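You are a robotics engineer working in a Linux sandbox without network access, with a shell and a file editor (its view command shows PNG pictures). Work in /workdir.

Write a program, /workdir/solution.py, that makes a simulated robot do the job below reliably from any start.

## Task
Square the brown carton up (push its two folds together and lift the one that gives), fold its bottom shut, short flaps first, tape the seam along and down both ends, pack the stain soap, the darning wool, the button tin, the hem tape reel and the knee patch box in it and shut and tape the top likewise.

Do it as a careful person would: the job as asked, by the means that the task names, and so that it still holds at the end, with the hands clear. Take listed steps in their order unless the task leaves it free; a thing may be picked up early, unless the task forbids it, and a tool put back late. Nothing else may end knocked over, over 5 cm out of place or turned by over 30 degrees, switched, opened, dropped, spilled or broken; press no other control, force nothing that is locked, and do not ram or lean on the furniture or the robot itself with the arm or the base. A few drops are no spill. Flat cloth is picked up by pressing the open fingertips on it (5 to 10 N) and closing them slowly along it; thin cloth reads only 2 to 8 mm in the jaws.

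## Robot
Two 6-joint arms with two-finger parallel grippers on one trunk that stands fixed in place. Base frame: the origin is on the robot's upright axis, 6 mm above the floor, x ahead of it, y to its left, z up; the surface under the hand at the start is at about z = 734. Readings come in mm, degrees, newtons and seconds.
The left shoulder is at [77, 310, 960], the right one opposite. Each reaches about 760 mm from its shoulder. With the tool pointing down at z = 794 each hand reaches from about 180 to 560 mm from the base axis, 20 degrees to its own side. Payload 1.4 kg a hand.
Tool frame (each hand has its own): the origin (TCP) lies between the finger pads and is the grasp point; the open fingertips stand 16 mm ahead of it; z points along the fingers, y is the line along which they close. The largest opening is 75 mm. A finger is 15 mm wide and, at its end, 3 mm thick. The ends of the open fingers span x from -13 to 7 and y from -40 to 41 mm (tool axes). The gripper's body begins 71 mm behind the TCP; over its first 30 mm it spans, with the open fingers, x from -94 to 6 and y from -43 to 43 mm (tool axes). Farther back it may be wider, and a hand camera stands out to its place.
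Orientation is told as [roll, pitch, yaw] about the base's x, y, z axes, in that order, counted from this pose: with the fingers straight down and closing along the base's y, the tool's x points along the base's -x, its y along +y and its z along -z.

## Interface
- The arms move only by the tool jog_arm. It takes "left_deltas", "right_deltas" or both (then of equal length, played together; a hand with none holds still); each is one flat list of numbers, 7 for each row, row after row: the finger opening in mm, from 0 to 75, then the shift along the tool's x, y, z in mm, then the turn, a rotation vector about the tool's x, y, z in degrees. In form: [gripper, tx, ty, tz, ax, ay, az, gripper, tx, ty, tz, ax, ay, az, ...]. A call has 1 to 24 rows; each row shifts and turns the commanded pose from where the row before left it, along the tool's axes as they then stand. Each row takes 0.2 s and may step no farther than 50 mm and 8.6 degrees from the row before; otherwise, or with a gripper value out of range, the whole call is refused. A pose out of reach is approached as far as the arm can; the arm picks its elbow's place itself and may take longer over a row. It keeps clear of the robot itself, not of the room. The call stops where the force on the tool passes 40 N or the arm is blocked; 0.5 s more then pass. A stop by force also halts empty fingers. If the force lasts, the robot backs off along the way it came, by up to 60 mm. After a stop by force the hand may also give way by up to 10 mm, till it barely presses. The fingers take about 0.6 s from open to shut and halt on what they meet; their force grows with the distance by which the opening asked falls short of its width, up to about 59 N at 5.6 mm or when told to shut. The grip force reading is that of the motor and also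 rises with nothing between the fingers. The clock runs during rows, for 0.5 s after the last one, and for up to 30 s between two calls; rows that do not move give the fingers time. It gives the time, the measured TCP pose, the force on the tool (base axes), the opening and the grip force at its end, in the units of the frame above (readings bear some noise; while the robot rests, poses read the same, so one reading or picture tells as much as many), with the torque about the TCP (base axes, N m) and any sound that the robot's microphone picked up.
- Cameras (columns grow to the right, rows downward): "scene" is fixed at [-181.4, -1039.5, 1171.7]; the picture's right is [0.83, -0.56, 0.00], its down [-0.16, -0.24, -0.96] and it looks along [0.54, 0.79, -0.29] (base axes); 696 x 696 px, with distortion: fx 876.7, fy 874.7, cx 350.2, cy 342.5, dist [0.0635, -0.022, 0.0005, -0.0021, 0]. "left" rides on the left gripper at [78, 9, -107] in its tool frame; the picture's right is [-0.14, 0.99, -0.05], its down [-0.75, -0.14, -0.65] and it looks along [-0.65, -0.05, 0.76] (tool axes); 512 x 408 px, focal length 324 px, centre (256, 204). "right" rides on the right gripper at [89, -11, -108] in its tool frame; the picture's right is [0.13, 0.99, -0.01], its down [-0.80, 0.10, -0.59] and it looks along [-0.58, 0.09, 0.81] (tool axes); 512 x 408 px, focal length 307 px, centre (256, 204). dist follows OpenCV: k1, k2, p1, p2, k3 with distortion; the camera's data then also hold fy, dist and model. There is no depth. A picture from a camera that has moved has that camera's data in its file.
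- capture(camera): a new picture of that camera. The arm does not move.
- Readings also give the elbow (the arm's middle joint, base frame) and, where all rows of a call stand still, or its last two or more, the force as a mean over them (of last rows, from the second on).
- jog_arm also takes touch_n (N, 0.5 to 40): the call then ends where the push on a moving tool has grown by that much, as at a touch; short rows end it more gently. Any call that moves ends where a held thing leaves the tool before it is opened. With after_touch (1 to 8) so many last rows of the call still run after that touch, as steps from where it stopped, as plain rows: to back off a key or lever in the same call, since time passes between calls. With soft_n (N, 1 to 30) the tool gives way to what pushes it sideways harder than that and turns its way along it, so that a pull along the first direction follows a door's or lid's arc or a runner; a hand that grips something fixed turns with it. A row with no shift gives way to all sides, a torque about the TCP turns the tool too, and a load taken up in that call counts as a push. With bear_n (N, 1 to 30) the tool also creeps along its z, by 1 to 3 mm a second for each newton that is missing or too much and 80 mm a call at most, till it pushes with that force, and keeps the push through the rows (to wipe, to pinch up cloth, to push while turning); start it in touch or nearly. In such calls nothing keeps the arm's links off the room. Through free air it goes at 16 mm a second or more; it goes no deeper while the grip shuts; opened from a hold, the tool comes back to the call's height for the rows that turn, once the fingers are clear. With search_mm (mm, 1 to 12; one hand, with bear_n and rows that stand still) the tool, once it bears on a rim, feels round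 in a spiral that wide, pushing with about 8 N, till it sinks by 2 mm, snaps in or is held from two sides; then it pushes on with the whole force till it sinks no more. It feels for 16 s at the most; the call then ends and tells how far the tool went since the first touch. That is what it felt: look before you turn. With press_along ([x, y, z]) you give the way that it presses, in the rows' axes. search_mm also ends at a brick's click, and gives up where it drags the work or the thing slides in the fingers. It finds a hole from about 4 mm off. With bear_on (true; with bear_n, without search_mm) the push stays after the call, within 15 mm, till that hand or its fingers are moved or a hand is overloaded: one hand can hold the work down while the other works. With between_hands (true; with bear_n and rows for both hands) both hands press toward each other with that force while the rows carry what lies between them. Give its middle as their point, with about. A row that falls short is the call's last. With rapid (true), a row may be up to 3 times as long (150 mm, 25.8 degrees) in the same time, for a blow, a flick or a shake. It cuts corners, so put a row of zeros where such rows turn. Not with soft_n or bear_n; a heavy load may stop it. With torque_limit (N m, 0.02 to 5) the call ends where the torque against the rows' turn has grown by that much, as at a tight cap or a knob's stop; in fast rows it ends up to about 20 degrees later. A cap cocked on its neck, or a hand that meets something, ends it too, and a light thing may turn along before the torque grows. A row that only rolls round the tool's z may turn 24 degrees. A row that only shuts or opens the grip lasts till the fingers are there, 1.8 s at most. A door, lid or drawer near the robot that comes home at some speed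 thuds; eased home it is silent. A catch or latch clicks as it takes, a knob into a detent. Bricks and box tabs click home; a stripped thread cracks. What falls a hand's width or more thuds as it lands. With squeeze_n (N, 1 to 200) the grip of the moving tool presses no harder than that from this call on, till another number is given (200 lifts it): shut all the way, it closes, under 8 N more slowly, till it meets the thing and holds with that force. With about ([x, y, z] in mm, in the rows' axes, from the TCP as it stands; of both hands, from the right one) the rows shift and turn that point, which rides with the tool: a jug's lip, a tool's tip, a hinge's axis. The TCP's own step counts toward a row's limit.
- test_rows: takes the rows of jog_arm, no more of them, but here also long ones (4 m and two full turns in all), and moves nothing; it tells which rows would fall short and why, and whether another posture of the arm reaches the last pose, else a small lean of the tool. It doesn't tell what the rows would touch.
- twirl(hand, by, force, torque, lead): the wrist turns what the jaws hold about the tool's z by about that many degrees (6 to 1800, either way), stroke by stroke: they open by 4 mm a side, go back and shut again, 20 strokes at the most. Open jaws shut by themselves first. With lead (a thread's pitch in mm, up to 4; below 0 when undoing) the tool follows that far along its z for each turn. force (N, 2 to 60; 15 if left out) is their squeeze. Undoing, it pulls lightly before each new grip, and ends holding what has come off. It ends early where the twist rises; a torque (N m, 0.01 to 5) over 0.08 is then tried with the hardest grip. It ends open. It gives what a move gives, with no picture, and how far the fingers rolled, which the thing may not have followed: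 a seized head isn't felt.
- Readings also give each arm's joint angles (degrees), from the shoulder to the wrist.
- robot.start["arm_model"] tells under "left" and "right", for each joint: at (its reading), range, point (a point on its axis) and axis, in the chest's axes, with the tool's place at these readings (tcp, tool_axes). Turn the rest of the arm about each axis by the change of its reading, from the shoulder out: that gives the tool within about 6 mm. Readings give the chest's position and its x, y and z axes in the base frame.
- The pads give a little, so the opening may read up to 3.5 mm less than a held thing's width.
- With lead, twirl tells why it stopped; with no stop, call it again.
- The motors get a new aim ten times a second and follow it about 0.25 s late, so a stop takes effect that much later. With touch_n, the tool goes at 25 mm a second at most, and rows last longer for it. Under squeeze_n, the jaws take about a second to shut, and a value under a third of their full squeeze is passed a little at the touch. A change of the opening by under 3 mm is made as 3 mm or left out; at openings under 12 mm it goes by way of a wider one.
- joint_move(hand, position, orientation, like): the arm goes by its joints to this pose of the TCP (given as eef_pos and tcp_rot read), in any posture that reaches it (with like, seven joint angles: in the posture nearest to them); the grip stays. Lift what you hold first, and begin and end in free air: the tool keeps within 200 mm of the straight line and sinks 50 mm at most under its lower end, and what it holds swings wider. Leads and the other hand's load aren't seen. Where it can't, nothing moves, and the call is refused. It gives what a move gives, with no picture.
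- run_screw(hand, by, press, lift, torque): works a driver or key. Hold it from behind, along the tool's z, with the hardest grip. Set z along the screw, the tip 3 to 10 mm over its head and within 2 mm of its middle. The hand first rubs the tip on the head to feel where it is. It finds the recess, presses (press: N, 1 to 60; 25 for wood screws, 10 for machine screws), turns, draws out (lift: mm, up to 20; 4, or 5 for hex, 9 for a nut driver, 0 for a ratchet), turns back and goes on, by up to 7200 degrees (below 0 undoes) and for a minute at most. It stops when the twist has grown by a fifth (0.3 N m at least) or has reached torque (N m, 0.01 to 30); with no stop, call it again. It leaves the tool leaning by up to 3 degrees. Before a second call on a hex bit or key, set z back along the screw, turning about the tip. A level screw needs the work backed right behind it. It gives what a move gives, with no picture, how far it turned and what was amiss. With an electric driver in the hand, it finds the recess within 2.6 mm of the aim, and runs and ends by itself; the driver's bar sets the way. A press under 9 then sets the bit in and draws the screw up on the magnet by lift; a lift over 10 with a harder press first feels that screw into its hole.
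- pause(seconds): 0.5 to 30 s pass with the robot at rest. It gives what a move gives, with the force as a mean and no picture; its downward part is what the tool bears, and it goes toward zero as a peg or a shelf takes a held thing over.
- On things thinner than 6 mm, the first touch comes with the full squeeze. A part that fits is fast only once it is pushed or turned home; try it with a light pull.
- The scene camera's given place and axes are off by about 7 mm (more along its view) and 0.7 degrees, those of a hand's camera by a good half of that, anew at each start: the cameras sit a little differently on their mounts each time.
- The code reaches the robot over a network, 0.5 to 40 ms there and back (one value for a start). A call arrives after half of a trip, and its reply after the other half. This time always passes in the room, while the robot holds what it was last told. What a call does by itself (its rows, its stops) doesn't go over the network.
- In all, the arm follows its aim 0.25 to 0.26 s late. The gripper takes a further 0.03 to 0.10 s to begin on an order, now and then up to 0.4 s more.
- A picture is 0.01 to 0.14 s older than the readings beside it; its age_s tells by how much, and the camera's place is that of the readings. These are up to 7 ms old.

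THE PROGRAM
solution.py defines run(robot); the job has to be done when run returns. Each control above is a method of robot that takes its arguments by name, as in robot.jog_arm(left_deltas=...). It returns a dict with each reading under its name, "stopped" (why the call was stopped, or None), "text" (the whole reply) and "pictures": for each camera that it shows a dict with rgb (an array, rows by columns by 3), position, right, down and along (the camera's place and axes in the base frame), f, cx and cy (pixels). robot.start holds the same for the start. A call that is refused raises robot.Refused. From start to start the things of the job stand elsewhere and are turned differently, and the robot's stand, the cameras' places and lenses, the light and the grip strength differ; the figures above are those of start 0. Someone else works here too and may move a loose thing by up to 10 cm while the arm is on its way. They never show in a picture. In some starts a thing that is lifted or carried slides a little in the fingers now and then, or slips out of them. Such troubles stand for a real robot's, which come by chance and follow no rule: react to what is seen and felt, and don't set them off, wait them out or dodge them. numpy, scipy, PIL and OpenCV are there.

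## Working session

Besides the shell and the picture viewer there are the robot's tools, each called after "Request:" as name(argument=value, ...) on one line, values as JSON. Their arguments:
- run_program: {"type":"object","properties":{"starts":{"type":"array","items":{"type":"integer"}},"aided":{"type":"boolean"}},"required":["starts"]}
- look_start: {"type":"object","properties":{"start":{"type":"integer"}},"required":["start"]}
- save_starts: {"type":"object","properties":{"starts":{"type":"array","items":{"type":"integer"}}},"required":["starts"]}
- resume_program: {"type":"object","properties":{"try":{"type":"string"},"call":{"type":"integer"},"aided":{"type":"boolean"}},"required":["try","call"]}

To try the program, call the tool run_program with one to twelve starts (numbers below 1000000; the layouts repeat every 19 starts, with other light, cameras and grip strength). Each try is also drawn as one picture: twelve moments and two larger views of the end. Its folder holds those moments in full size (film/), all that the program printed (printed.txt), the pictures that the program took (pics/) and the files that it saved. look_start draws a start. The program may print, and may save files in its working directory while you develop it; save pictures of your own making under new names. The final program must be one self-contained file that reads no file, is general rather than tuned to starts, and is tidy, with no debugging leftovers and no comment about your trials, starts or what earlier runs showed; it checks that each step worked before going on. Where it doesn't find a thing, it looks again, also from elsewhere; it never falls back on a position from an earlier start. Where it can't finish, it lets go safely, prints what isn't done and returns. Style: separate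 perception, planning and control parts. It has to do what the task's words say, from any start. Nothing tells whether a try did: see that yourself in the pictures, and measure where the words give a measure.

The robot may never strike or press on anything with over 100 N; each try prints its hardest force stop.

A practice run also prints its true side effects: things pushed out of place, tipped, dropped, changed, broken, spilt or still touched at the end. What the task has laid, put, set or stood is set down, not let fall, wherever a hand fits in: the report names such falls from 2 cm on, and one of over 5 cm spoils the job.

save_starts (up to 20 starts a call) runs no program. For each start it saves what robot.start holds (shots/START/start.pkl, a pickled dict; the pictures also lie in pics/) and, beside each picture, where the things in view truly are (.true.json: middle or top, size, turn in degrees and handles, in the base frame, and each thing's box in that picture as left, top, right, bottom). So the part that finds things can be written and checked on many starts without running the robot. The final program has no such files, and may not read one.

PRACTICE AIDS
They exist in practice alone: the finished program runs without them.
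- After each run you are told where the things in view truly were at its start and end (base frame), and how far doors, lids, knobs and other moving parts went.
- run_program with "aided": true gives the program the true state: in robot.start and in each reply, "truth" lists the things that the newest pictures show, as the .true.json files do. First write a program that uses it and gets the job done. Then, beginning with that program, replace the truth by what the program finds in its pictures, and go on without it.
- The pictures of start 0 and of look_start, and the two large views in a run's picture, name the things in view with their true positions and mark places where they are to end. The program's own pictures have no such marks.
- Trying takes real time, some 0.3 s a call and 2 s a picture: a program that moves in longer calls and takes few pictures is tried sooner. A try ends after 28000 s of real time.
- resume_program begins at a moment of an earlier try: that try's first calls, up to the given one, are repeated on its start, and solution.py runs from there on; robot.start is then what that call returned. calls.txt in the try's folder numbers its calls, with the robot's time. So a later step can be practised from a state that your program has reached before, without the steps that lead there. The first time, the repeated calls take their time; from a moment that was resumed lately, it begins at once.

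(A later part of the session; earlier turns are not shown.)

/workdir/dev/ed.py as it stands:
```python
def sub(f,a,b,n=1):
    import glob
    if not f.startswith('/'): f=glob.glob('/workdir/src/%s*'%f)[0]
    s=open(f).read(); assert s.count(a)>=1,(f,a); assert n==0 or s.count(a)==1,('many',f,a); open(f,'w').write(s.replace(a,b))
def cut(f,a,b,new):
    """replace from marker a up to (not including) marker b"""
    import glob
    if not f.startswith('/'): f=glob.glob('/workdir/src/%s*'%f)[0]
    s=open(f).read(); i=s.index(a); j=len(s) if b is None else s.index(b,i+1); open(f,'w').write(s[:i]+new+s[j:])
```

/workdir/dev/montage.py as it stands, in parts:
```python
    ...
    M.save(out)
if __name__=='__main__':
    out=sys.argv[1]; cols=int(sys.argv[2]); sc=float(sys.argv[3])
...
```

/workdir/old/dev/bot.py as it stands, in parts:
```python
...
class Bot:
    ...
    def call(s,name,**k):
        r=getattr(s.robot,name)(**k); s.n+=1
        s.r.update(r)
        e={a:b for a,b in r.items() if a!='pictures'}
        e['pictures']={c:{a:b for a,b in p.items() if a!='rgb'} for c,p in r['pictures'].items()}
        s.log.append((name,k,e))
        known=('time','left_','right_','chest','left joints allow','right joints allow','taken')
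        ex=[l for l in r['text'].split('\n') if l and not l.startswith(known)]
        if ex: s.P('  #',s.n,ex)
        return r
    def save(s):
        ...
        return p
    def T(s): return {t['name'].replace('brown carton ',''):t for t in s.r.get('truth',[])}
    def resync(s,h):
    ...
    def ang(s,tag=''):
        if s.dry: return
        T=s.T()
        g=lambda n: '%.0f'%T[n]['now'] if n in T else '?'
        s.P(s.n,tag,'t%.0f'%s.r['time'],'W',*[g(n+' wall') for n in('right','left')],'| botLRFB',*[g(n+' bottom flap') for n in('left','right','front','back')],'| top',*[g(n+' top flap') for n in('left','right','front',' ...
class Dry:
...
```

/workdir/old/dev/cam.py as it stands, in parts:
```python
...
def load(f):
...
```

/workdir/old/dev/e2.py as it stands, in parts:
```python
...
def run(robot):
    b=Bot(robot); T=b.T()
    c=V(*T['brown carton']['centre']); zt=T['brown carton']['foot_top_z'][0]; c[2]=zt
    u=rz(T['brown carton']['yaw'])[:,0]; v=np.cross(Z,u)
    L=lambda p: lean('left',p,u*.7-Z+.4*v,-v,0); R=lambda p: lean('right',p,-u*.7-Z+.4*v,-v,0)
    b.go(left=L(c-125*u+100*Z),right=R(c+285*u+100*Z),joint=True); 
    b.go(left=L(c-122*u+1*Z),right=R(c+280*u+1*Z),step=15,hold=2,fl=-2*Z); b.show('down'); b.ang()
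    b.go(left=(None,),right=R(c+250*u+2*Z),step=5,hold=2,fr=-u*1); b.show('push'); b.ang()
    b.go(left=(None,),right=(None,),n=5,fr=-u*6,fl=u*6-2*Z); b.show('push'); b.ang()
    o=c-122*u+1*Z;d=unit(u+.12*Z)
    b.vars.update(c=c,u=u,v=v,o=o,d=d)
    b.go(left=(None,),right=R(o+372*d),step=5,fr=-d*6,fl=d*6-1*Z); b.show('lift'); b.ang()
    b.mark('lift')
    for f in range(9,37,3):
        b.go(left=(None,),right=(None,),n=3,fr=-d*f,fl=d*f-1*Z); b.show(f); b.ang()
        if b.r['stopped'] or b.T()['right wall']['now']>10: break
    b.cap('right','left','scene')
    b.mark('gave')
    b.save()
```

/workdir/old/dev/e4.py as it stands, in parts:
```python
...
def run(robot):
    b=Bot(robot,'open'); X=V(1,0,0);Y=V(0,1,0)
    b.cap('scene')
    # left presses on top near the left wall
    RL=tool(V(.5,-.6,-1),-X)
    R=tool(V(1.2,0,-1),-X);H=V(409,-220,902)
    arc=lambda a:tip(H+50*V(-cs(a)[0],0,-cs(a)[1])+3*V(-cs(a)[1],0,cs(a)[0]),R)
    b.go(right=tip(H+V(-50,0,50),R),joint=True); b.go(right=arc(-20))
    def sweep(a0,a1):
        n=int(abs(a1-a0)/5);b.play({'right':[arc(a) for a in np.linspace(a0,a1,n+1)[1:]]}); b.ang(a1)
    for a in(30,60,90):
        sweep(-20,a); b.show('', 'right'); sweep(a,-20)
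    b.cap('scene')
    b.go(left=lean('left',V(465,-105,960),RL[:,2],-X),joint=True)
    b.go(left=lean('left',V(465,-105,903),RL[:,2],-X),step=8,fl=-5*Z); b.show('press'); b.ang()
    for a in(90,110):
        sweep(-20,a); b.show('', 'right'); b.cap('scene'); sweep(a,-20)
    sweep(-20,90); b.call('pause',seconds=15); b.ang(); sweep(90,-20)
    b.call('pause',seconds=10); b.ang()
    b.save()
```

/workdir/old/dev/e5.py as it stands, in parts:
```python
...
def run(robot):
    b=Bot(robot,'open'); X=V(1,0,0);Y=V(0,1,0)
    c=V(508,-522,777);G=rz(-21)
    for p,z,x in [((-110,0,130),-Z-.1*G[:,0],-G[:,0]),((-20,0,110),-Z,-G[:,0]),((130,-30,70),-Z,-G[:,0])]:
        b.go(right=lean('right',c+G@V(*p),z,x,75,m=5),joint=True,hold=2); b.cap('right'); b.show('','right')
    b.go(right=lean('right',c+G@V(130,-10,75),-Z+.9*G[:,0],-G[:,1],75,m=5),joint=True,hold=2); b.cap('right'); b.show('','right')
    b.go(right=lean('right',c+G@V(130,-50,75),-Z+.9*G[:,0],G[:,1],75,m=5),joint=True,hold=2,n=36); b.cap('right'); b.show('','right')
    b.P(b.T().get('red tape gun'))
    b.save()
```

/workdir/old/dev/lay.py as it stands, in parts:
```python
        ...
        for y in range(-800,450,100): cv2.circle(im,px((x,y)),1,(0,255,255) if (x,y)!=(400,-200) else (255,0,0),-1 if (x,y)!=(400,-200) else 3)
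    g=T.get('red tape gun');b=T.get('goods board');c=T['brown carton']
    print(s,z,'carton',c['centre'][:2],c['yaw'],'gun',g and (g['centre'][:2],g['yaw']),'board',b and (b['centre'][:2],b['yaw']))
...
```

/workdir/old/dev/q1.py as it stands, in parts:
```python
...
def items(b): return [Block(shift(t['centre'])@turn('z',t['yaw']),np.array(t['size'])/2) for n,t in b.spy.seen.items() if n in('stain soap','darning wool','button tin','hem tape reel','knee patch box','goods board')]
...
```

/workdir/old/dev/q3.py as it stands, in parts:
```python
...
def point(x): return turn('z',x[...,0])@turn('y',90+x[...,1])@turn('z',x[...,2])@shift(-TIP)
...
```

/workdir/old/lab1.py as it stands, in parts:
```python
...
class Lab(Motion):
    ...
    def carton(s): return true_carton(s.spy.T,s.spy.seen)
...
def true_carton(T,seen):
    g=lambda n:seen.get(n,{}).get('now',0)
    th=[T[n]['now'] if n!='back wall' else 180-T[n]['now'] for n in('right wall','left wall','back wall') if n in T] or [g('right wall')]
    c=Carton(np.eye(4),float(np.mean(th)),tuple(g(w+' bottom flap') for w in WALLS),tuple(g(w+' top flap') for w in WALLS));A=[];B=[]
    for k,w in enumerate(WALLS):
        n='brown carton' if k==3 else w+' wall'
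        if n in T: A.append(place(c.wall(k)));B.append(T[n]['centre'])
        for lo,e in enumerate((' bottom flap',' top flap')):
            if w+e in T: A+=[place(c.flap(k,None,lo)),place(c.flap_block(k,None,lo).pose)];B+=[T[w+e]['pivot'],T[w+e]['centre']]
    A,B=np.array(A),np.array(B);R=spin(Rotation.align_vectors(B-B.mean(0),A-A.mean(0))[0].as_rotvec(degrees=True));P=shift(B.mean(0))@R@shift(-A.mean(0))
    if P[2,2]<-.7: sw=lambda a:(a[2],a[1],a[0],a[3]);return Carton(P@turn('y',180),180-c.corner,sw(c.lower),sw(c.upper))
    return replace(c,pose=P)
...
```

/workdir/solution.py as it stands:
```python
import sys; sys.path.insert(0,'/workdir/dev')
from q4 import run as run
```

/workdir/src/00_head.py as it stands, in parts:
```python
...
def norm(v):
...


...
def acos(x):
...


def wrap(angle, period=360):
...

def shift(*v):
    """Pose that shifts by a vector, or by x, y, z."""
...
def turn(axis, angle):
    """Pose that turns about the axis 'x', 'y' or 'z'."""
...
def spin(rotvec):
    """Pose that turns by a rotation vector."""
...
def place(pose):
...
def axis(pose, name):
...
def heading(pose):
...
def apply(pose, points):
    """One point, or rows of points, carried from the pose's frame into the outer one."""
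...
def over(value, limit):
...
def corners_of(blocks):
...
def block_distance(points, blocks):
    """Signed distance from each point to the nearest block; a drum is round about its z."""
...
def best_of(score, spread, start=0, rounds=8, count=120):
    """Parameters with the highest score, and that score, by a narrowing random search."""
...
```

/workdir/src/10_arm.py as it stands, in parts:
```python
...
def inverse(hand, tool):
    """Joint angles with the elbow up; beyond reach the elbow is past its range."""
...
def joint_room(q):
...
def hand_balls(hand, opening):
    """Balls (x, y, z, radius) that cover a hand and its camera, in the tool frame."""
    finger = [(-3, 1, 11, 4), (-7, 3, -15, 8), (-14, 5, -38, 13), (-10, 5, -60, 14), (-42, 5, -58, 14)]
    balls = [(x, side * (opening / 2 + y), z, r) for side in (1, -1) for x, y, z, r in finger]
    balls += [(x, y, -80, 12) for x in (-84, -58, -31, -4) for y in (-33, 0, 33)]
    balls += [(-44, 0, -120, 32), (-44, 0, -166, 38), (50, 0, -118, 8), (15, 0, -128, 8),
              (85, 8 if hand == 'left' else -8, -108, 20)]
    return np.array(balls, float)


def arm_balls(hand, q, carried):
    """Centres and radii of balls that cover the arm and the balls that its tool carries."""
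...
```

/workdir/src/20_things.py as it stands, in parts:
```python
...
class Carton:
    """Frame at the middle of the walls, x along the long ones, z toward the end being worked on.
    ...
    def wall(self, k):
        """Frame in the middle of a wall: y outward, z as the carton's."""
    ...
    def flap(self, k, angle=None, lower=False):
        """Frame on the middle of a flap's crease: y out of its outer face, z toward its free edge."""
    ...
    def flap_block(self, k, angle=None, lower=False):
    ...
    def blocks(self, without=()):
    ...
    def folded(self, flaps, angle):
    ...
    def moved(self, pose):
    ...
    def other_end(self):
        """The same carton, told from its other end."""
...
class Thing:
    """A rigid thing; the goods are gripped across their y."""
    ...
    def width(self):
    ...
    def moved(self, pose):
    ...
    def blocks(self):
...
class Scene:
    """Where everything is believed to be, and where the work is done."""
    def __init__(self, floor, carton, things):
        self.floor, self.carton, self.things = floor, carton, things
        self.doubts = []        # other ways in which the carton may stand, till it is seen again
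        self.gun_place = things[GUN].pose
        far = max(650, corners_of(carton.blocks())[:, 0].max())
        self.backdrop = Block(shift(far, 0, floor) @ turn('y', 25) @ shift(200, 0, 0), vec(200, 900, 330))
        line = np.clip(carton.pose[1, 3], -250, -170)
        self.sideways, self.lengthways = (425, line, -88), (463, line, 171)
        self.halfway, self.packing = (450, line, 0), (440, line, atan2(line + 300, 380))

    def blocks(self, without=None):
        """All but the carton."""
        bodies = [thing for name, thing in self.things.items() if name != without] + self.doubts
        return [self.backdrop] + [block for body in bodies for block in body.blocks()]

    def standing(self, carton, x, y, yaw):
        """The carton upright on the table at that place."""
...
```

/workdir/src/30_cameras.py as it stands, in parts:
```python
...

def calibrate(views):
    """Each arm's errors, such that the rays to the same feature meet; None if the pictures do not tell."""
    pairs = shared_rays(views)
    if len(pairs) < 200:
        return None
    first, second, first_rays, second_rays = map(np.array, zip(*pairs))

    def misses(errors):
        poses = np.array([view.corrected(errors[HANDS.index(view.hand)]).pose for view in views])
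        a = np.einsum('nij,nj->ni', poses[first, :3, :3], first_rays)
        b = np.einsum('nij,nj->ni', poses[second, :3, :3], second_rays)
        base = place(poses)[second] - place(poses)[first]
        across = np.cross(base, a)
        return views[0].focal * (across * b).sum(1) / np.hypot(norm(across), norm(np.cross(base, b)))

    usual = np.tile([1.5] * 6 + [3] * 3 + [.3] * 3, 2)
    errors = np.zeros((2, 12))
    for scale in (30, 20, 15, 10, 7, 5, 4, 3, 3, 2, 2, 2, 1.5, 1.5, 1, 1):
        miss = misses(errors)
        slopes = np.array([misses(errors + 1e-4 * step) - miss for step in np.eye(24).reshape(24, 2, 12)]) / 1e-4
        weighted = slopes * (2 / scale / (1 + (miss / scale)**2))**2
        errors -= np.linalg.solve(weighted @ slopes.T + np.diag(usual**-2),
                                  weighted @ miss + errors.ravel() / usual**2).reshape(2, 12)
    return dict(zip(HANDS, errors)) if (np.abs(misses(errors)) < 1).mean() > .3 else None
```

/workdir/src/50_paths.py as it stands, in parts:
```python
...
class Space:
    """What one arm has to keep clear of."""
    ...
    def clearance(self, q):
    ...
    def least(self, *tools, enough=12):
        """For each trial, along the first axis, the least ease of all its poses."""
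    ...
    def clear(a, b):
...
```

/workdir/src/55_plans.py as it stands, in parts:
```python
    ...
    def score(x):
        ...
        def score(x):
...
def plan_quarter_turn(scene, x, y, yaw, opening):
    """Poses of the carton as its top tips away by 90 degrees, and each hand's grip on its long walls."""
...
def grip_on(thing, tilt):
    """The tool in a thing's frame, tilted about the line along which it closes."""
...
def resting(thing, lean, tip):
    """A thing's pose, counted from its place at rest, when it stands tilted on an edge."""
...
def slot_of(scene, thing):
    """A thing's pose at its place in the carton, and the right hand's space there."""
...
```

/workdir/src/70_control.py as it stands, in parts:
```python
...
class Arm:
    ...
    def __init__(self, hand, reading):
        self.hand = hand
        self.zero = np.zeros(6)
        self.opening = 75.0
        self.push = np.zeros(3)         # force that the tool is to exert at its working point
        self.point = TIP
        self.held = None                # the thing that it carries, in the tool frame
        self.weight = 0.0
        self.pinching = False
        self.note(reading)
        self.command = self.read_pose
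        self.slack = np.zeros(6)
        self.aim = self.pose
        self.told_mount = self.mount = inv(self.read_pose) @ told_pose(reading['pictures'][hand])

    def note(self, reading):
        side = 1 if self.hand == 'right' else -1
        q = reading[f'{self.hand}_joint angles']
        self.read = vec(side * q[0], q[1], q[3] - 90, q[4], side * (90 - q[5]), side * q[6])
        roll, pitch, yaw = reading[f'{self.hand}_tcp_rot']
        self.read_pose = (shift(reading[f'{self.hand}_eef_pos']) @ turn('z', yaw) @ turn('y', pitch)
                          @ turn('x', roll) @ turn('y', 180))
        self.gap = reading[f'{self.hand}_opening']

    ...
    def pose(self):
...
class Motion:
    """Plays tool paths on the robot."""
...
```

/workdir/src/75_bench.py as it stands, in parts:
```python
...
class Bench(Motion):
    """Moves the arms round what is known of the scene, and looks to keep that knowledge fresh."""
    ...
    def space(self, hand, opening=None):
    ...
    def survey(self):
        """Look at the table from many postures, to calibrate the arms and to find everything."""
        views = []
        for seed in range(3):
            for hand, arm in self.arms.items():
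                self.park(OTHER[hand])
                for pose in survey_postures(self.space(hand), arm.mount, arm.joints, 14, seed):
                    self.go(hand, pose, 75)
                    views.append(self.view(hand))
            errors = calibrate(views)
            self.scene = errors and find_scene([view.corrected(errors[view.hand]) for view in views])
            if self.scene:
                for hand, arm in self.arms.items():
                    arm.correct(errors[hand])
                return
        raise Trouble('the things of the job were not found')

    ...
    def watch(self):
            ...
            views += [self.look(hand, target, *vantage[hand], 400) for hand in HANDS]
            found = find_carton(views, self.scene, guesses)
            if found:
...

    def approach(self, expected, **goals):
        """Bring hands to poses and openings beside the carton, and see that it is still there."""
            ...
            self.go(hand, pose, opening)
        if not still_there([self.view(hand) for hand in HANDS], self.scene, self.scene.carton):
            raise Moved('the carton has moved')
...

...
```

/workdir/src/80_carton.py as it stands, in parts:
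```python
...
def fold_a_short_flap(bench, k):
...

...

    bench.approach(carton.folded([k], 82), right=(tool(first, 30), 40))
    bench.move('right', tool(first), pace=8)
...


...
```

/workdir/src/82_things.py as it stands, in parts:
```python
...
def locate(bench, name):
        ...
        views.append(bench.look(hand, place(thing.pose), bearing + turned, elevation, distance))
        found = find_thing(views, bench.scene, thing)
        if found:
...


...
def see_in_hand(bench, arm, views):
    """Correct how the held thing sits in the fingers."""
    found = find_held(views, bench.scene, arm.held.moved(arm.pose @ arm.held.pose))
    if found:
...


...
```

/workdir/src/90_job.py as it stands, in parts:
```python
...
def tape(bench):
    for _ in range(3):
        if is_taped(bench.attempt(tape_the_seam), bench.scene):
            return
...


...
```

```bash
cd /workdir; cat > dev/sol.py <<'E'
import glob as _g
for _f in sorted(_g.glob('/workdir/src/*.py')): exec(compile(open(_f).read(),_f,'exec'))
np.set_printoptions(precision=1,suppress=True,linewidth=200)
E
cat > dev/lab.py <<'E'
"""dev harness: truth-backed finders, logs, dumps, marks for resuming, dry runs"""
import glob,sys,os,pickle,json,time,traceback,copy
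import sol
from sol import *
def I(v): return '['+' '.join('%d'%x for x in np.round(np.ravel(v)))+']'
WALLS=('right','back','left','front')
TRUE={GUN:'red tape gun',TRAY:'goods board'}
def true_carton(T,seen,flipped=False):
    g=lambda n:seen.get(n,{}).get('now',0)
    th=[T[n]['now'] if n!='back wall' else 180-T[n]['now'] for n in('right wall','left wall','back wall') if n in T] or [g('right wall')]
    c=Carton(np.eye(4),float(np.mean(th)),tuple(g(w+' bottom flap') for w in WALLS),tuple(g(w+' top flap') for w in WALLS));A=[];B=[]
    for k,w in enumerate(WALLS):
        n='brown carton' if k==3 else w+' wall'
        if n in T: A.append(place(c.wall(k)));B.append(T[n]['centre'])
        for lo,e in enumerate((' bottom flap',' top flap')):
            if w+e in T: A+=[place(c.flap(k,None,lo)),place(c.flap_block(k,None,lo).pose)];B+=[T[w+e]['pivot'],T[w+e]['centre']]
    if len(A)<4: return None if T is seen else true_carton(seen,seen,flipped)
    A,B=np.array(A),np.array(B);R=spin(Rotation.align_vectors(B-B.mean(0),A-A.mean(0))[0].as_rotvec(degrees=True));c=replace(c,pose=shift(B.mean(0))@R@shift(-A.mean(0)))
    return c.other_end() if flipped else c
def half_turned(c):
    r=lambda a:(a[2],a[3],a[0],a[1]);return Carton(c.pose@turn('z',180),c.corner,r(c.upper),r(c.lower))
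def like(c,g):
    if c is None: return None
    return max((c,half_turned(c),c.other_end(),half_turned(c.other_end())),key=lambda o:np.trace((inv(g.pose)@o.pose)[:3,:3])-np.abs(np.r_[o.lower]-g.lower).sum()/60)
def true_thing(T,name,guess=None):
    t=T.get(TRUE.get(name,name))
    if t is None: return None
    yaw=t['yaw']+(90 if t['size'][1]>t['size'][0]+5 else 0)
    if guess is None or t['tilt']<2: 
        if guess is not None and name!=GUN: yaw=heading(guess.pose)+wrap(yaw-heading(guess.pose),180)
        return Thing(name,shift(t['centre'])@turn('z',yaw))
    G=guess.pose
    if name!=GUN: return Thing(name,shift(t['centre']-place(G))@G)
    from scipy.optimize import least_squares
    def res(x):
        P=G@shift(x[:3])@spin(x[3:]);return np.r_[place(P)-t['centre'],apply(P,HANDLE)-t['handles'][0],wrap(heading(P)-t['yaw'])*norm(P[:2,0]),acos(P[2,2])-t['tilt'],x[3:]*.02]
    x=least_squares(res,np.zeros(6)).x;return Thing(name,G@shift(x[:3])@spin(x[3:]))
def cs(c): return 'none' if c is None else 'C%s y%.0f t%.0f sq%.0f u%s'%(I(place(c.pose)),heading(c.pose),acos(c.pose[2,2]),c.corner,I(c.upper))+(' l'+I(c.lower) if np.abs(wrap(np.r_[c.lower],90)).max()>3 else '')
def ts(t): return 'none' if t is None else '%s y%.0f'%(I(place(t.pose)),heading(t.pose))
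class Spy:
    def __init__(s,robot,P): s.rb=robot;s.start=robot.start;s.r=dict(robot.start);s.n=0;s.Refused=getattr(robot,'Refused',KeyError);s.seen={};s.T={};s.P=P;s.up(s.r)
    def up(s,r):
        if 'truth' in r: s.T={t['name'].replace('brown carton ',''):t for t in r['truth']};s.seen.update(s.T)
    def __getattr__(s,name):
        def f(**k):
            r=getattr(s.rb,name)(**k);s.n+=1;s.r.update(r);s.up(r)
            ex=[l for l in r['text'].split('\n') if l and not l.startswith(('time','left_','right_','chest','left joints allow','right joints allow','taken'))]
            if ex: s.P('  #',s.n,ex)
            return r
        return f
class Stop(BaseException): pass
FINDERS=('find_scene','find_carton','find_thing','find_held','still_there','is_taped')
def run(robot,real=(),resume=None,until=None,calls=10**6,snap=True,first=None):
    dry=isinstance(robot,Dry);f=robot.out if dry else open('log.txt','w');t0=time.time()
    def P(*a): print(*a,file=f,flush=True)
    spy=Spy(robot,P);aided='truth' in robot.start;state=dict(step=0);real=FINDERS if real=='all' else real
    def say(*a):
        P('!!',*a)
        if not dry: print(spy.n,*a)
    sol.print=say
    if resume:
        st=pickle.load(open(resume,'rb'));bench=Bench.__new__(Bench);bench.__dict__.update(st['bench'],robot=spy);spy.n=st['n'];spy.seen={**st['seen'],**spy.seen};state=st['state']
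    else: bench=Bench(spy)
    def tc(g=None):
        g=g or (bench.scene and bench.scene.carton)
        if dry and g: return g
        c=true_carton(spy.T,spy.seen) if aided else None
        return like(c,g) if g else c
    def t_scene(views):
        things={n:true_thing(spy.seen,n) for n in SHAPES}
        return Scene(float(spy.seen['brown carton']['foot_top_z'][0]),true_carton(spy.seen,spy.seen),things) if all(things.values()) else None
    def t_thing(views,scene,g,*a): return g if dry else true_thing(spy.seen,g.name,g)
    def t_still(views,scene,body):
        t=tc() if isinstance(body,Carton) else t_thing(views,scene,body);return norm(place(t.pose)-place(body.pose))<6
    truth=dict(find_scene=t_scene,find_carton=lambda v,s,g:tc(g[0]),find_thing=t_thing,find_held=t_thing,still_there=t_still,is_taped=lambda v,s:min(tc().upper)>80)
    def finder(name):
        own=ORIG.get(name)
        def g(*a):
            t=truth[name](*a) if aided else None;c0=time.process_time()
            if not dry: pickle.dump((a,t),open('d_%04d_%s.pkl'%(spy.n,name),'wb'))
            r=own(*a) if name in real else t
            sh=lambda x:cs(x) if isinstance(x,Carton) else ts(x) if isinstance(x,Thing) else '%.1f %s %s'%(x.floor,cs(x.carton),[ts(q) for q in x.things.values()]) if isinstance(x,Scene) else x
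            P(spy.n,'==',name,sh(r),*(['(%.1fs)'%(time.process_time()-c0)] if name in real else []),*(['\n      true',sh(t)] if name in real and aided else []),*(['was',ts(a[2])] if name=='find_held' else []));return r
        return g
    for name in FINDERS: setattr(sol,name,finder(name))
    def cal(views):
        if dry: return {h:np.zeros(12) for h in HANDS}
        pickle.dump(views,open('d_%04d_calibrate.pkl'%spy.n,'wb'));e=ORIG['calibrate'](views);P('cal',e);return e
    sol.calibrate=cal
    def take_(b,thing,pick):
        if dry: robot.width[pick.hand]=thing.width
        return ORIG['take'](b,thing,pick)
    sol.take=take_
    def mark(tag):
        P('MARK',spy.n,tag,'sim %.0f real %.0f'%(spy.r.get('time',0),time.time()-t0))
        if not dry: pickle.dump(dict(bench={k:v for k,v in bench.__dict__.items() if k!='robot' and not callable(v)},n=spy.n,seen=spy.seen,state=state),open('s_%04d.pkl'%spy.n,'wb'))
        if spy.n>calls or until and (until==tag or until=='%d%s'%(state['step'],tag)): raise Stop
    def play(moves,**k):
        fr=sys._getframe(1)
        while fr.f_code.co_name in('move','push','hold'): fr=fr.f_back
        try: Motion.play(bench,moves,**k)
        finally:
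            o=[spy.n,'%s:%d'%(fr.f_code.co_name[:8],fr.f_lineno)]
            if aided and not dry and bench.scene:
                c=cs(tc(bench.expected))
                if c!=state.get('c'): o.append(c)
                state['c']=c
            for h in moves:
                a=bench.arms[h];o+=[h[0].upper()+I(a.tip)]+(['q'+I(inverse(h,a.aim))] if dry else ['m'+I(a.miss),'F'+I(a.force),'g%.0f'%a.gap])
                if a.held and aided and not dry:
                    g=a.held.moved(a.pose@a.held.pose);t=true_thing(spy.T,g.name,g)
                    if t: o.append('held'+I(place(t.pose)-place(g.pose)))
            P(*o)
    bench.play=play
    def attempt(act,*d): mark(act.__name__);return Bench.attempt(bench,act,*d)
    bench.attempt=attempt
    def pack_(b,name): mark(name);return ORIG['pack'](b,name)
    sol.pack=pack_
    def stepper(k,fn):
        def g(b): state['step']=k;mark('step');fn(b)
        return g
    sol.STEPS=[(w,stepper(k,fn)) for k,(w,fn) in enumerate(ORIG['STEPS'])][state['step']:];sol.Bench=lambda r:bench
    try:
        if first: exec(first,dict(vars(sol),b=bench,bench=bench,Stop=Stop,P=P,spy=spy,mark=mark))
        sol.run(spy)
    except Stop: P('stopped')
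    except Exception: P(traceback.format_exc());print(traceback.format_exc()[-600:])
    sol.Bench=Bench;P('END',spy.n,'sim %.0f real %.0f cpu %.0f'%(spy.r.get('time',0),time.time()-t0,time.process_time()))
ORIG=dict(vars(sol))
class Dry:
    def __init__(s,k,out):
        s.out=out;s.start=pickle.load(open(f'/workdir/shots/{k}/start.pkl','rb'));T={}
        for c in['scene','left','right']:
            for t in json.load(open(f'/workdir/shots/{k}/pics/000_{c}.true.json'))['things']: T.setdefault(t['name'],t)
        if 'red tape gun' not in T:
            c=T['brown carton'];p=apply(shift(c['centre'])@turn('z',c['yaw']),(400,0,28));T['red tape gun']=dict(name='red tape gun',centre=[min(p[0],520),p[1],p[2]],yaw=-22,tilt=0,size=[307,125,58]);print('no gun',file=out)
        if 'goods board' not in T:
            p=np.mean([T[n]['centre'] for n in GOODS if n in T],0);T['goods board']=dict(name='goods board',centre=[p[0],p[1],T['brown carton']['foot_top_z'][0]+3],yaw=-90,tilt=0,size=[190,290,6]);print('no tray',file=out)
        s.start['truth']=list(T.values());s.a={h:Arm(h,s.start) for h in HANDS};s.c={h:s.a[h].command for h in HANDS};s.r=dict(s.start);s.width=dict(left=3,right=3)
    def reply(s,**k):
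        r=s.r;r.update(text='',stopped=None,pictures={});r['time']+=.5+.2*max(len(k.get(h+'_deltas',[])) for h in HANDS)/7
        for h in HANDS:
            for d in np.reshape(k.get(h+'_deltas',[]),(-1,7)):
                assert 0<=d[0]<=75 and np.isfinite(d).all(),d
                s.c[h]=T=s.c[h]@shift(d[1:4])@spin(d[4:]);a=inverse(h,T);g=1 if h=='right' else -1
                if d[0]>r[h+'_opening']+1 and r[h+'_opening']==s.width[h]: s.width[h]=3
                r[h+'_opening']=max(d[0],s.width[h])
                r[h+'_eef_pos']=list(place(T));r[h+'_tcp_rot']=list(Rotation.from_matrix((T@turn('y',180))[:3,:3]).as_euler('xyz',degrees=True));r[h+'_joint angles']=[g*a[0],a[1],0,a[2]+90,a[3],90-g*a[4],g*a[5]]
            C=s.c[h]@s.a[h].told_mount;r['pictures'][h]=dict(s.start['pictures'][h],position=place(C),along=axis(C,'z'),right=axis(C,'x'))
        return r
    jog_arm=pause=capture=reply
if __name__=='__main__':
    os.makedirs('/workdir/view/dry',exist_ok=True)
    for k in sys.argv[1:]:
        t=time.time();fn='/workdir/view/dry/%s.txt'%k;run(Dry(int(k),open(fn,'w')));L=open(fn).read().split('\n');bad=[l[3:] for l in L if l.startswith('!!')]
        print(k,L[-2],'%.0fs'%(time.time()-t),[b[-70:] for b in dict.fromkeys(bad)],flush=True)
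E
cat > dev/use <<'E'
#!/bin/bash
# dev/use "until='3step', real='all'" [run call]
R=""; if [ -n "$2" ]; then R="resume='$(ls -d /workdir/runs/$2_*)/s_$(printf %04d $3).pkl',"; fi
printf "import sys; sys.path.insert(0,'/workdir/dev')\nimport lab\ndef run(robot): lab.run(robot,%s%s)\n" "$R" "$1" > /workdir/solution.py
E
export OMP_NUM_THREADS=1; python3 dev/lab.py 7; grep -E "MARK|!!|Error" view/dry/7.txt | head -70
```

```text
 "/workdir/src/55_plans.py", line 285, in <lambda>
    return lambda *where: tool(x, *where)
                          ~~~~^^^^^^^^^^^
  File "/workdir/src/55_plans.py", line 277, in tool
    at = shift(apply(carton.flap(k, angle), (0, BOARD / 2 + 1 + off, 60)))
               ~~~~~^^^^^^^^^^^^^^^^^^^^^^^^^^^^^^^^^^^^^^^^^^^^^^^^^^^^^
  File "/workdir/src/00_head.py", line 110, in apply
    points = np.asarray(points, float)
ValueError: setting an array element with a sequence. The requested array has an inhomogeneous shape after 1 dimensions. The detected shape was (3,) + inhomogeneous part.

7 END 230 sim 485 real 6 cpu 6 6s ['Setback: the folds did not give.']
MARK 0 step sim 0 real 0
MARK 60 step sim 122 real 1
MARK 60 lift_the_fold sim 122 real 1
MARK 87 push_the_folds_together sim 169 real 1
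!! Setback: the folds did not give.
MARK 102 stand_the_carton_up sim 199 real 2
MARK 120 step sim 245 real 3
MARK 120 fold_a_short_flap sim 245 real 3
MARK 150 fold_a_short_flap sim 298 real 4
MARK 169 crease_a_short_flap sim 341 real 4
MARK 182 crease_a_short_flap sim 377 real 5
MARK 196 slide_the_carton sim 411 real 5
MARK 211 fold_the_long_flaps sim 453 real 6
ValueError: setting an array element with a sequence. The requested array has an inhomogeneous shape after 1 dimensions. The detected shape was (3,) + inhomogeneous part.
```

```bash
cd /workdir; export OMP_NUM_THREADS=1; PYTHONPATH=dev python3 - <<'E'
from ed import *
sub('55',"shift(apply(carton.flap(k, angle), (0, BOARD / 2 + 1 + off, 60)))","shift(place(carton.flap(k, angle) @ shift(0, BOARD / 2 + 1 + off, 60)))")
sub('/workdir/dev/lab.py',"    os.makedirs('/workdir/view/dry',exist_ok=True)\n","""    os.makedirs('/workdir/view/dry',exist_ok=True);row=Arm.row;sol.FRICTION=sol.FRICTION*1e-3
    def free(s,aim,opening,push): s.weight=0;return row(s,aim,opening,0*push)
    Arm.row=free
""")
E
python3 dev/lab.py 7; grep -E "MARK|!!|Error" view/dry/7.txt | tail -n +9 | head -70
```

```text
7 END 392 sim 844 real 12 cpu 12 12s ['Setback: no posture was found to turn the carton over.', 'the goods, fold the top shut, tape the top (could not tip the carton).']
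MARK 200 crease_a_short_flap sim 385 real 4
MARK 215 crease_a_short_flap sim 422 real 4
MARK 231 slide_the_carton sim 460 real 5
MARK 246 fold_the_long_flaps sim 501 real 6
MARK 274 step sim 561 real 7
MARK 274 tape_the_seam sim 561 real 7
MARK 348 step sim 704 real 9
MARK 348 tip_the_carton sim 704 real 9
MARK 372 tip_the_carton sim 771 real 10
!! Setback: no posture was found to turn the carton over.
MARK 378 tip_the_carton sim 793 real 11
!! Setback: no posture was found to turn the carton over.
MARK 384 tip_the_carton sim 815 real 11
!! Setback: no posture was found to turn the carton over.
!! Not done: turn the carton over, pack the goods, fold the top shut, tape the top (could not tip the carton).
```

```bash
cd /workdir; export OMP_NUM_THREADS=1; PYTHONPATH=dev python3 - <<'E'
from ed import *
sub('/workdir/dev/lab.py',"        if spy.n>calls or","        else: pickle.dump(bench.scene,open('/workdir/view/dry/%s_%d.pkl'%(robot.k,spy.n),'wb'))\n        if spy.n>calls or")
sub('/workdir/dev/lab.py',"s.out=out;","s.out=out;s.k=k;")
sub('/workdir/dev/lab.py',"ORIG=dict(vars(sol))\n",'''ORIG=dict(vars(sol))
def why(space,tools):
    """which limit binds at each pose"""
    for T in np.reshape(tools,(-1,4,4)):
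        q=inverse(space.hand,T);c,r=arm_balls(space.hand,q,space.carried);B=BODY+space.blocks;D=np.array([(block_distance(c,[b])-r).reshape(-1,len(r)).min(0) for b in B]);i,j=np.unravel_index(D.argmin(),D.shape)
        print(space.hand[0],I(place(T)),'q',I(q),'room %.0f floor %.0f block %.0f (#%d %s ball %s) all %.0f'%(joint_room(q),(c[:,2]-r).min()-space.floor,D.min(),i,B[i].paint,I(space.carried[j]) if j<len(space.carried) else j-len(space.carried),space.clearance(q)))
def verbose():
    def settle(score,spread,start,what,at_least=-6,**k):
        x,best=best_of(score,spread,np.array(start,float),**k);print(what,x,'%.1f'%best);e=Space.ease
        def ease(s,t,enough=15): why(s,t);return e(s,t,enough)
        Space.ease=ease;score(x[None]);Space.ease=e;return x
    sol.settle=settle
''')
E
python3 dev/lab.py 7 >/dev/null; cd dev; python3 - <<'E'
from lab import *
verbose()
for n,w in((348,'halfway'),(372,'packing')):
    s=pickle.load(open('/workdir/view/dry/7_%d.pkl'%n,'rb'));print(cs(s.carton));plan_quarter_turn(s,*getattr(s,w),60)
E
```

```text
C[463 -198 874] y171 t0 sq82 u[90 90 90 90]
turn the carton over [303.9  -0. ] 12.0
l [488 -107 870] q [-29 60 2 -62 -70 34] room 18 floor 36 block 42 (#2 None ball 6) all 36
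l [484 -106 906] q [-29 53 3 -56 -69 23] room 19 floor 63 block 38 (#2 None ball 6) all 38
l [474 -105 927] q [-29 50 3 -53 -66 0] room 22 floor 74 block 36 (#2 None ball 6) all 36
l [463 -105 925] q [-29 51 3 -54 -64 -22] room 24 floor 76 block 37 (#2 None ball 6) all 37
l [452 -104 900] q [-29 55 4 -59 -62 -45] room 26 floor 66 block 39 (#2 None ball 6) all 39
l [446 -104 861] q [-29 62 3 -65 -61 -56] room 23 floor 39 block 43 (#13 teal ball [85 8 -108 20]) all 39
l [492 -82 870] q [-26 59 4 -63 -73 34] room 15 floor 36 block 38 (#10 wood ball [85 8 -108 20]) all 36
l [446 -79 861] q [-27 61 7 -68 -63 -56] room 20 floor 39 block 22 (#13 teal ball [85 8 -108 20]) all 22
l [488 -107 870] q [-29 60 2 -62 -70 34] room 18 floor 36 block 41 (#19 card ball [-14 35 -38 13]) all 36
turn the carton over [  5.2 -35. ] -4.9
r [429 -288 871] q [-26 47 50 -87 72 85] room 1 floor 74 block 38 (#3 None ball 6) all 38
r [429 -289 913] q [-26 28 49 -46 72 74] room 16 floor 115 block 40 (#3 None ball 6) all 40
r [431 -290 944] q [-25 21 31 16 67 57] room 21 floor 144 block 44 (#3 None ball 6) all 44
r [436 -291 951] q [-24 29 11 53 60 52] room 28 floor 155 block 40 (#3 None ball 6) all 40
r [443 -292 929] q [-22 43 -7 77 52 54] room 11 floor 143 block 39 (#3 None ball 6) all 39
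r [447 -292 891] q [-21 53 -14 83 48 57] room 5 floor 106 block 44 (#3 None ball 6) all 44
r [425 -313 871] q [-30 47 48 -82 76 82] room 6 floor 74 block 35 (#3 None ball 6) all 35
r [447 -317 891] q [-25 56 -20 88 46 53] room -0 floor 106 block 43 (#3 None ball 6) all 43
r [429 -288 871] q [-26 47 50 -87 72 85] room 1 floor 74 block 38 (#3 None ball 6) all 38
C[450 -198 872] y-125 t90 sq82 u[90 90 90 90]
turn the carton over [21.3 20.6] 11.0
l [444 -103 867] q [-37 39 18 -31 -42 41] room 46 floor 63 block 32 (#2 None ball 6) all 32
l [439 -103 893] q [-36 36 14 -21 -44 32] room 44 floor 85 block 33 (#2 None ball 6) all 33
l [429 -104 894] q [-35 38 8 -14 -50 12] room 38 floor 84 block 33 (#2 None ball 6) all 33
l [421 -106 877] q [-33 45 6 -20 -56 -11] room 32 floor 71 block 33 (#2 None ball 6) all 33
l [414 -107 845] q [-32 55 6 -38 -61 -39] room 27 floor 48 block 37 (#2 None ball 6) all 37
l [410 -108 806] q [-32 65 4 -54 -62 -56] room 26 floor 16 block 23 (#12 purple ball [-44 0 -166 38]) all 16
l [444 -78 867] q [-34 37 22 -31 -44 43] room 44 floor 63 block 31 (#12 purple ball [85 8 -108 20]) all 31
l [404 -84 806] q [-29 63 10 -56 -64 -55] room 24 floor 16 block 12 (#12 purple ball [-44 0 -166 38]) all 12
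l [444 -103 867] q [-37 39 18 -31 -42 41] room 46 floor 63 block 32 (#2 None ball 6) all 32
turn the carton over [99.2 49.2] -15.1
r [434 -291 884] q [-17 35 72 -93 57 -95] room -5 floor 95 block 37 (#0 None ball 1) all 37
r [439 -291 912] q [-17 8 66 -44 58 -102] room 16 floor 131 block 52 (#3 None ball 6) all 52
r [449 -291 914] q [-15 6 41 14 54 -114] room 4 floor 153 block 53 (#3 None ball 6) all 53
r [460 -289 895] q [-12 22 14 49 46 -119] room -1 floor 154 block 45 (#3 None ball 6) all 45
r [471 -286 858] q [-8 44 -15 77 38 -118] room 0 floor 117 block 46 (#3 None ball 6) all 46
r [476 -284 816] q [-6 60 -33 88 34 -116] room -0 floor 73 block 58 (#6 tape ball [85 -8 -108 20]) all 58
r [434 -316 884] q [-22 33 70 -88 63 -98] room 0 floor 95 block 40 (#3 None ball 6) all 40
r [482 -309 816] q [-9 64 -40 93 33 -119] room -5 floor 73 block 38 (#6 tape ball [85 -8 -108 20]) all 38
r [434 -291 884] q [-17 35 72 -93 57 -95] room -5 floor 95 block -8 (#21 card ball [-84 -33 -80 12]) all -8
```

```bash
cd /workdir/dev; export OMP_NUM_THREADS=1; cat > /tmp/a.py <<'E'
from lab import *
res=[]
def settle(score,spread,start,what,at_least=-6,**k):
    x,best=best_of(score,spread,np.array(start,float),**k);res.append((round(best),int(x[0]),int(x[1])));return x
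sol.settle=settle
s=pickle.load(open('/workdir/view/dry/7_348.pkl','rb'));c0=replace(s.carton,corner=90);s.things={GUN:s.things[GUN]}
for y in(-170,-250):
  for x0,y0 in((463,171),(463,165)):
    for xm,ym in((450,-20),(480,-20),(480,-30),(510,-25)):
        s.carton=s.standing(c0,x0,y,y0);res.clear();P,_=plan_quarter_turn(s,xm,y,ym,60);o=[list(res)]
        if y0==171:
          for xe,ye in((440,0),(440,-15),(470,-15),(470,-25)):
            s.carton=c0.moved(P[-1]);res.clear();plan_quarter_turn(s,xe,y,ye,60);o.append(list(res))
        print(y,y0,(xm,ym),*[' '.join('%d(%d,%d)'%r for r in q)+' |' for q in o])
E
python3 /tmp/a.py 2>&1 | tail -30 || true; PYTHONPATH=. python3 /tmp/a.py
```

```text
Traceback (most recent call last):
  File "/tmp/a.py", line 1, in <module>
    from lab import *
ModuleNotFoundError: No module named 'lab'Traceback (most recent call last):
  File "/tmp/a.py", line 1, in <module>
    from lab import *
  File "/workdir/dev/lab.py", line 3, in <module>
    import sol
  File "/workdir/dev/sol.py", line 2, in <module>
    for _f in sorted(_g.glob('/workdir/src/*.py')): exec(compile(open(_f).read(),_f,'exec'))
                                                    ~~~~^^^^^^^^^^^^^^^^^^^^^^^^^^^^^^^^^^^^
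  File "/workdir/src/00_head.py", line 12, in <module>
    import cv2
ModuleNotFoundError: No module named 'cv2'
```

```bash
cd /workdir; printf '#!/bin/bash\nOMP_NUM_THREADS=1 OPENBLAS_NUM_THREADS=1 PYTHONPATH=$PYTHONPATH:/workdir/dev exec python3 "$@"\n' > dev/py; chmod +x dev/py; dev/py /tmp/a.py
```

```text
-170 171 (450, -20) 9(177,-29) 11(198,28) | 11(43,24) -2(289,-35) | 11(77,25) 10(296,-35) | 9(82,24) 10(296,-32) | -8(288,-32) 11(133,24) |
-170 171 (480, -20) 7(197,-12) 11(199,28) | 11(43,24) 0(288,-35) | 11(85,25) 10(295,-35) | 11(84,25) 10(293,-31) | -3(288,-33) 11(134,24) |
-170 171 (480, -30) -18(44,12) 11(198,28) | 11(45,24) -7(294,-34) | 11(90,25) 8(303,-37) | 11(89,25) 7(302,-34) | 3(295,-28) 9(136,23) |
-170 171 (510, -25) -12(49,7) 11(41,-26) | 11(43,24) -1(289,-35) | 11(92,25) 10(296,-35) | 11(94,24) 10(296,-32) | 6(294,-30) 11(134,24) |
-170 165 (450, -20) 11(188,-19) 11(207,22) |
-170 165 (480, -20) 9(197,-14) 11(206,22) |
-170 165 (480, -30) -18(40,13) 11(215,21) |
-170 165 (510, -25) -13(48,7) 11(42,-26) |
-250 171 (450, -20) 11(-1,13) 8(16,-42) | 11(15,10) -8(279,-37) | 11(87,25) 1(289,-50) | 8(91,24) 3(288,-47) | -1(109,18) 2(289,-50) |
-250 171 (480, -20) 9(6,9) 7(13,-42) | 11(16,11) -7(278,-37) | 11(93,24) 1(288,-50) | 11(93,25) 3(288,-47) | 2(109,20) 2(112,42) |
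-250 171 (480, -30) -5(40,13) 10(30,-34) | 11(48,24) -12(282,-36) | 11(102,24) -2(293,-50) | 11(100,24) -1(291,-41) | 6(110,21) 0(119,42) |
-250 171 (510, -25) -3(37,11) 8(19,-40) | 11(48,24) -8(278,-36) | 11(105,23) 1(290,-50) | 11(105,23) 2(289,-47) | 9(111,22) 2(113,42) |
-250 165 (450, -20) 11(8,11) 9(15,-37) |
-250 165 (480, -20) 11(8,11) 9(13,-38) |
-250 165 (480, -30) -3(41,12) 10(30,-32) |
-250 165 (510, -25) -1(37,11) 10(19,-36) |
```

```bash
cd /workdir; dev/py - <<'E'
from ed import *
cut('20',"        line = np.clip(","\n    def blocks(self, without=None)",'''        tray_side = corners_of(things[TRAY].blocks())[:, 1].min()
        near, clear = min(tray_side - 110, -170), min(tray_side - 150, -195)
        self.sideways, self.lengthways = (425, clear, -88), (463, clear, 170)
        self.halfway, self.packing = (465, near, -17), (445, near, -13)
''')
sub('80',"bench.approach(carton.folded([k], 82),","bench.approach(replace(carton.folded([k], 82), corner=90),")
E
dev/py dev/lab.py 7; grep -E "MARK|!!|Error" view/dry/7.txt | tail -n +14 | head -70
```

```text
7 END 462 sim 979 real 14 cpu 14 14s ['Setback: no posture was found to put the darning wool in the carton.', 'ld the top shut, tape the top (the darning wool is not in the carton).']
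MARK 274 tape_the_seam sim 559 real 7
MARK 348 step sim 702 real 9
MARK 348 tip_the_carton sim 702 real 9
MARK 371 tip_the_carton sim 766 real 10
MARK 394 step sim 830 real 12
MARK 394 stain soap sim 830 real 12
MARK 422 darning wool sim 894 real 13
MARK 442 darning wool sim 937 real 13
!! Setback: no posture was found to put the darning wool in the carton.
MARK 455 darning wool sim 965 real 14
!! Setback: no posture was found to put the darning wool in the carton.
MARK 456 darning wool sim 966 real 14
!! Setback: no posture was found to put the darning wool in the carton.
MARK 457 darning wool sim 966 real 14
!! Setback: no posture was found to put the darning wool in the carton.
MARK 458 darning wool sim 967 real 14
!! Setback: no posture was found to put the darning wool in the carton.
!! Not done: pack the goods, fold the top shut, tape the top (the darning wool is not in the carton).
```

```bash
cd /workdir; cat > /tmp/a.py <<'E'
from lab import *
s=pickle.load(open('/workdir/view/dry/7_394.pkl','rb'));c0=s.carton
for pose in((445,-170,-13),(440,-170,19),(410,-170,20)):
  s.carton=s.standing(c0,*pose);print(pose)
  for name in('button tin',):
    thing=s.things[name]
    for y in(40,31,0,-31,-40):
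        o=[]
        for x in(-72,-44,-20,0,20,44,72):
            sol.SLOTS[name]=(x,y);slot,space=slot_of(s,thing)
            def score(x):
                tools=slot@turn('z',x[:,2])@resting(thing,x[:,1],0)@grip_on(thing,x[:,0])
                return space.least(tools,enough=10)-.1*np.abs(x[:,1:]).sum(1)-over(np.abs(x[:,1:]),10).sum(1)
            p,b=best_of(score,(20,6,4));o.append('%3d%-13s'%(b,I(p)))
        print('%4d'%y,*o)
E
dev/py /tmp/a.py
```

```text
(445, -170, -13)
  40  -1[13 10 -10]    -2[1 10 -10]     -2[-32 10 10]    -2[1 10 -10]     -3[-3 10 -10]    -2[-36 10 10]    -1[-51 10 10]  
  31   5[-1 10 -5]      4[-15 10 2]      2[-28 8 -1]      0[-2 7 4]        4[-7 10 -3]      6[-27 10 10]     7[-48 10 10]  
   0   7[-2 1 -1]       5[-15 0 0]       3[-28 0 -1]      0[-2 6 4]        7[-8 7 1]        9[-22 -2 0]      9[-36 0 0]    
 -31   4[-3 -10 1]      4[-15 -10 0]     2[-28 -7 0]     -2[-38 -4 0]      5[-8 -10 10]     5[-25 -10 -9]    7[-42 -10 -10]
 -40  -2[12 -10 9]     -3[-1 -10 7]     -2[-32 -10 -10]  -3[-2 -10 8]     -3[-6 -10 10]    -2[-33 -10 -10]  -1[-53 -10 -10]
(440, -170, 19)
  40  -1[13 10 -10]    -2[1 10 -10]     -2[-32 10 10]    -3[-39 10 5]     -3[-5 10 -3]     -2[-36 10 10]    -1[-52 10 10]  
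  31   5[-1 10 -7]      4[-15 10 2]      2[-28 8 -1]     -2[-39 7 2]       4[-9 10 2]       6[-27 10 10]     7[-48 10 10]  
   0   7[-2 0 0]        5[-15 0 -1]      3[-28 0 -1]     -2[-38 -1 0]      5[-9 -3 7]       9[-22 0 1]       9[-36 0 0]    
 -31   5[-2 -10 3]      4[-15 -10 0]     2[-28 -7 0]     -2[-38 -4 0]      4[-9 -10 0]      5[-25 -10 -9]    7[-42 -10 -10]
 -40  -1[12 -10 10]    -3[-1 -10 7]     -2[-32 -10 -10]  -3[-2 -10 5]     -3[-5 -10 7]     -2[-33 -10 -10]  -1[-51 -10 -10]
(410, -170, 20)
  40  -1[13 10 -10]    -2[1 10 -10]     -2[-32 10 10]    -3[-39 10 3]     -3[-5 10 -4]     -2[-36 10 10]    -1[-52 10 10]  
  31   5[-1 10 -7]      4[-15 10 2]      2[-28 8 -1]     -2[-39 7 2]       4[-9 10 0]       6[-27 10 10]     7[-48 10 10]  
   0   7[-2 0 0]        5[-15 0 -1]      3[-28 0 -1]     -2[-38 -1 0]      5[-9 -7 9]       9[-22 0 1]       9[-36 0 0]    
 -31   5[-2 -10 3]      4[-15 -10 0]     2[-28 -7 0]     -2[-38 -3 0]      5[-8 -10 9]      5[-25 -10 -9]    7[-42 -10 -10]
 -40  -1[12 -10 10]    -3[-1 -10 7]     -2[-32 -10 -10]  -3[-2 -10 5]     -3[-5 -10 7]     -2[-33 -10 -10]  -1[-51 -10 -10]
```

```bash
cd /workdir; dev/py - <<'E'
from ed import *
sub('10',"""    balls += [(-44, 0, -120, 32), (-44, 0, -166, 38), (50, 0, -118, 8), (15, 0, -128, 8),
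              (85, 8 if hand == 'left' else -8, -108, 20)]""","""    balls += [(x, 0, x / 3.5 - 132, 8) for x in (5, 22, 39, 56)]
    balls += [(-44, 0, -120, 32), (-44, 0, -166, 38), (85, 8 if hand == 'left' else -8, -108, 20)]""")
E
cat > /tmp/a.py <<'E'
from lab import *
import pickle
for k in range(19):
    st=pickle.load(open(f'/workdir/shots/{k}/start.pkl','rb'));print(k,*[I(place(Arm(h,st).mount)) for h in HANDS],end=' | ')
print()
s=pickle.load(open('/workdir/view/dry/7_394.pkl','rb'));c0=s.carton
for pose in((425,-195,-80),(425,-195,-95)):
  s.carton=s.standing(c0,*pose);print(pose)
  for name in('button tin',):
    thing=s.things[name]
    for y in(33,0,-33):
        o=[]
        for x in(-74,-47,-20,0,20,47,74):
            sol.SLOTS[name]=(x,y);slot,space=slot_of(s,thing)
            def score(x):
                tools=slot@turn('z',x[:,2])@resting(thing,x[:,1],0)@grip_on(thing,x[:,0])
                return space.least(tools,enough=10)-.1*np.abs(x[:,1:]).sum(1)-over(np.abs(x[:,1:]),10).sum(1)
            p,b=best_of(score,(10,6,4),(-.4*x,0,0));o.append('%3d%-13s'%(b,I(p)))
        print('%4d'%y,*o)
E
dev/py /tmp/a.py; dev/py - <<'E'
from PIL import Image
a=Image.open('/workdir/shots/0/pics/000_scene.png').crop((220,20,440,290)).resize((880,1080),Image.LANCZOS).point(lambda v:min(255,int(255*(v/255)**.55)));a.resize((660,810)).save('/workdir/view/a.png')
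E
```

```text
0 [78 9 -108] [89 -10 -108] | 1 [85 11 -108] [80 -10 -109] | 2 [79 14 -107] [79 -4 -104] | 3 [85 3 -106] [79 -8 -104] | 4 [78 12 -108] [77 -8 -103] | 5 [78 14 -107] [79 -9 -109] | 6 [77 8 -106] [86 -4 -108] | 7 [88 2 -108] [79 -11 -107] | 8 [83 8 -109] [86 -9 -107] | 9 [80 14 -109] [78 -2 -106] | 10 [80 14 -105] [83 -12 -108] | 11 [88 8 -107] [80 -5 -109] | 12 [84 5 -104] [84 -10 -106] | 13 [77 2 -104] [85 -1 -107] | 14 [81 5 -108] [81 -3 -104] | 15 [79 14 -108] [79 -9 -107] | 16 [84 11 -107] [84 -3 -107] | 17 [78 13 -106] [84 -11 -104] | 18 [84 6 -107] [82 -1 -108] | 
(425, -195, -80)
  33  -2[-2 10 -1]     -2[-7 9 0]        1[15 15 -10]     2[4 14 -7]       2[-9 12 0]       3[-30 12 10]     1[-40 16 8]   
   0   7[36 10 -3]      7[24 10 -3]      9[13 10 0]       9[4 8 0]         7[-8 6 0]        9[-23 7 0]       9[-36 9 1]    
 -33  -1[40 0 5]       -1[26 -5 1]      -1[8 -5 0]        0[-2 -5 0]       0[-11 -6 0]      0[-18 -6 0]      0[-52 -7 0]   
(425, -195, -95)
  33  -1[13 3 -5]      -2[-8 5 5]        0[8 7 1]         0[-1 7 -1]       1[-11 8 0]       1[-19 8 0]       1[-32 8 0]    
   0  -1[13 -6 0]      -1[1 -3 0]        1[9 -5 10]       6[2 -8 2]        7[-8 -4 0]       9[-23 -3 0]      9[-36 -4 0]   
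 -33   0[-17 -7 0]     -2[-15 -5 0]      0[11 -12 10]     4[4 -12 10]      3[-7 -10 10]     4[-29 -10 -10]   5[-50 -10 -10]
```

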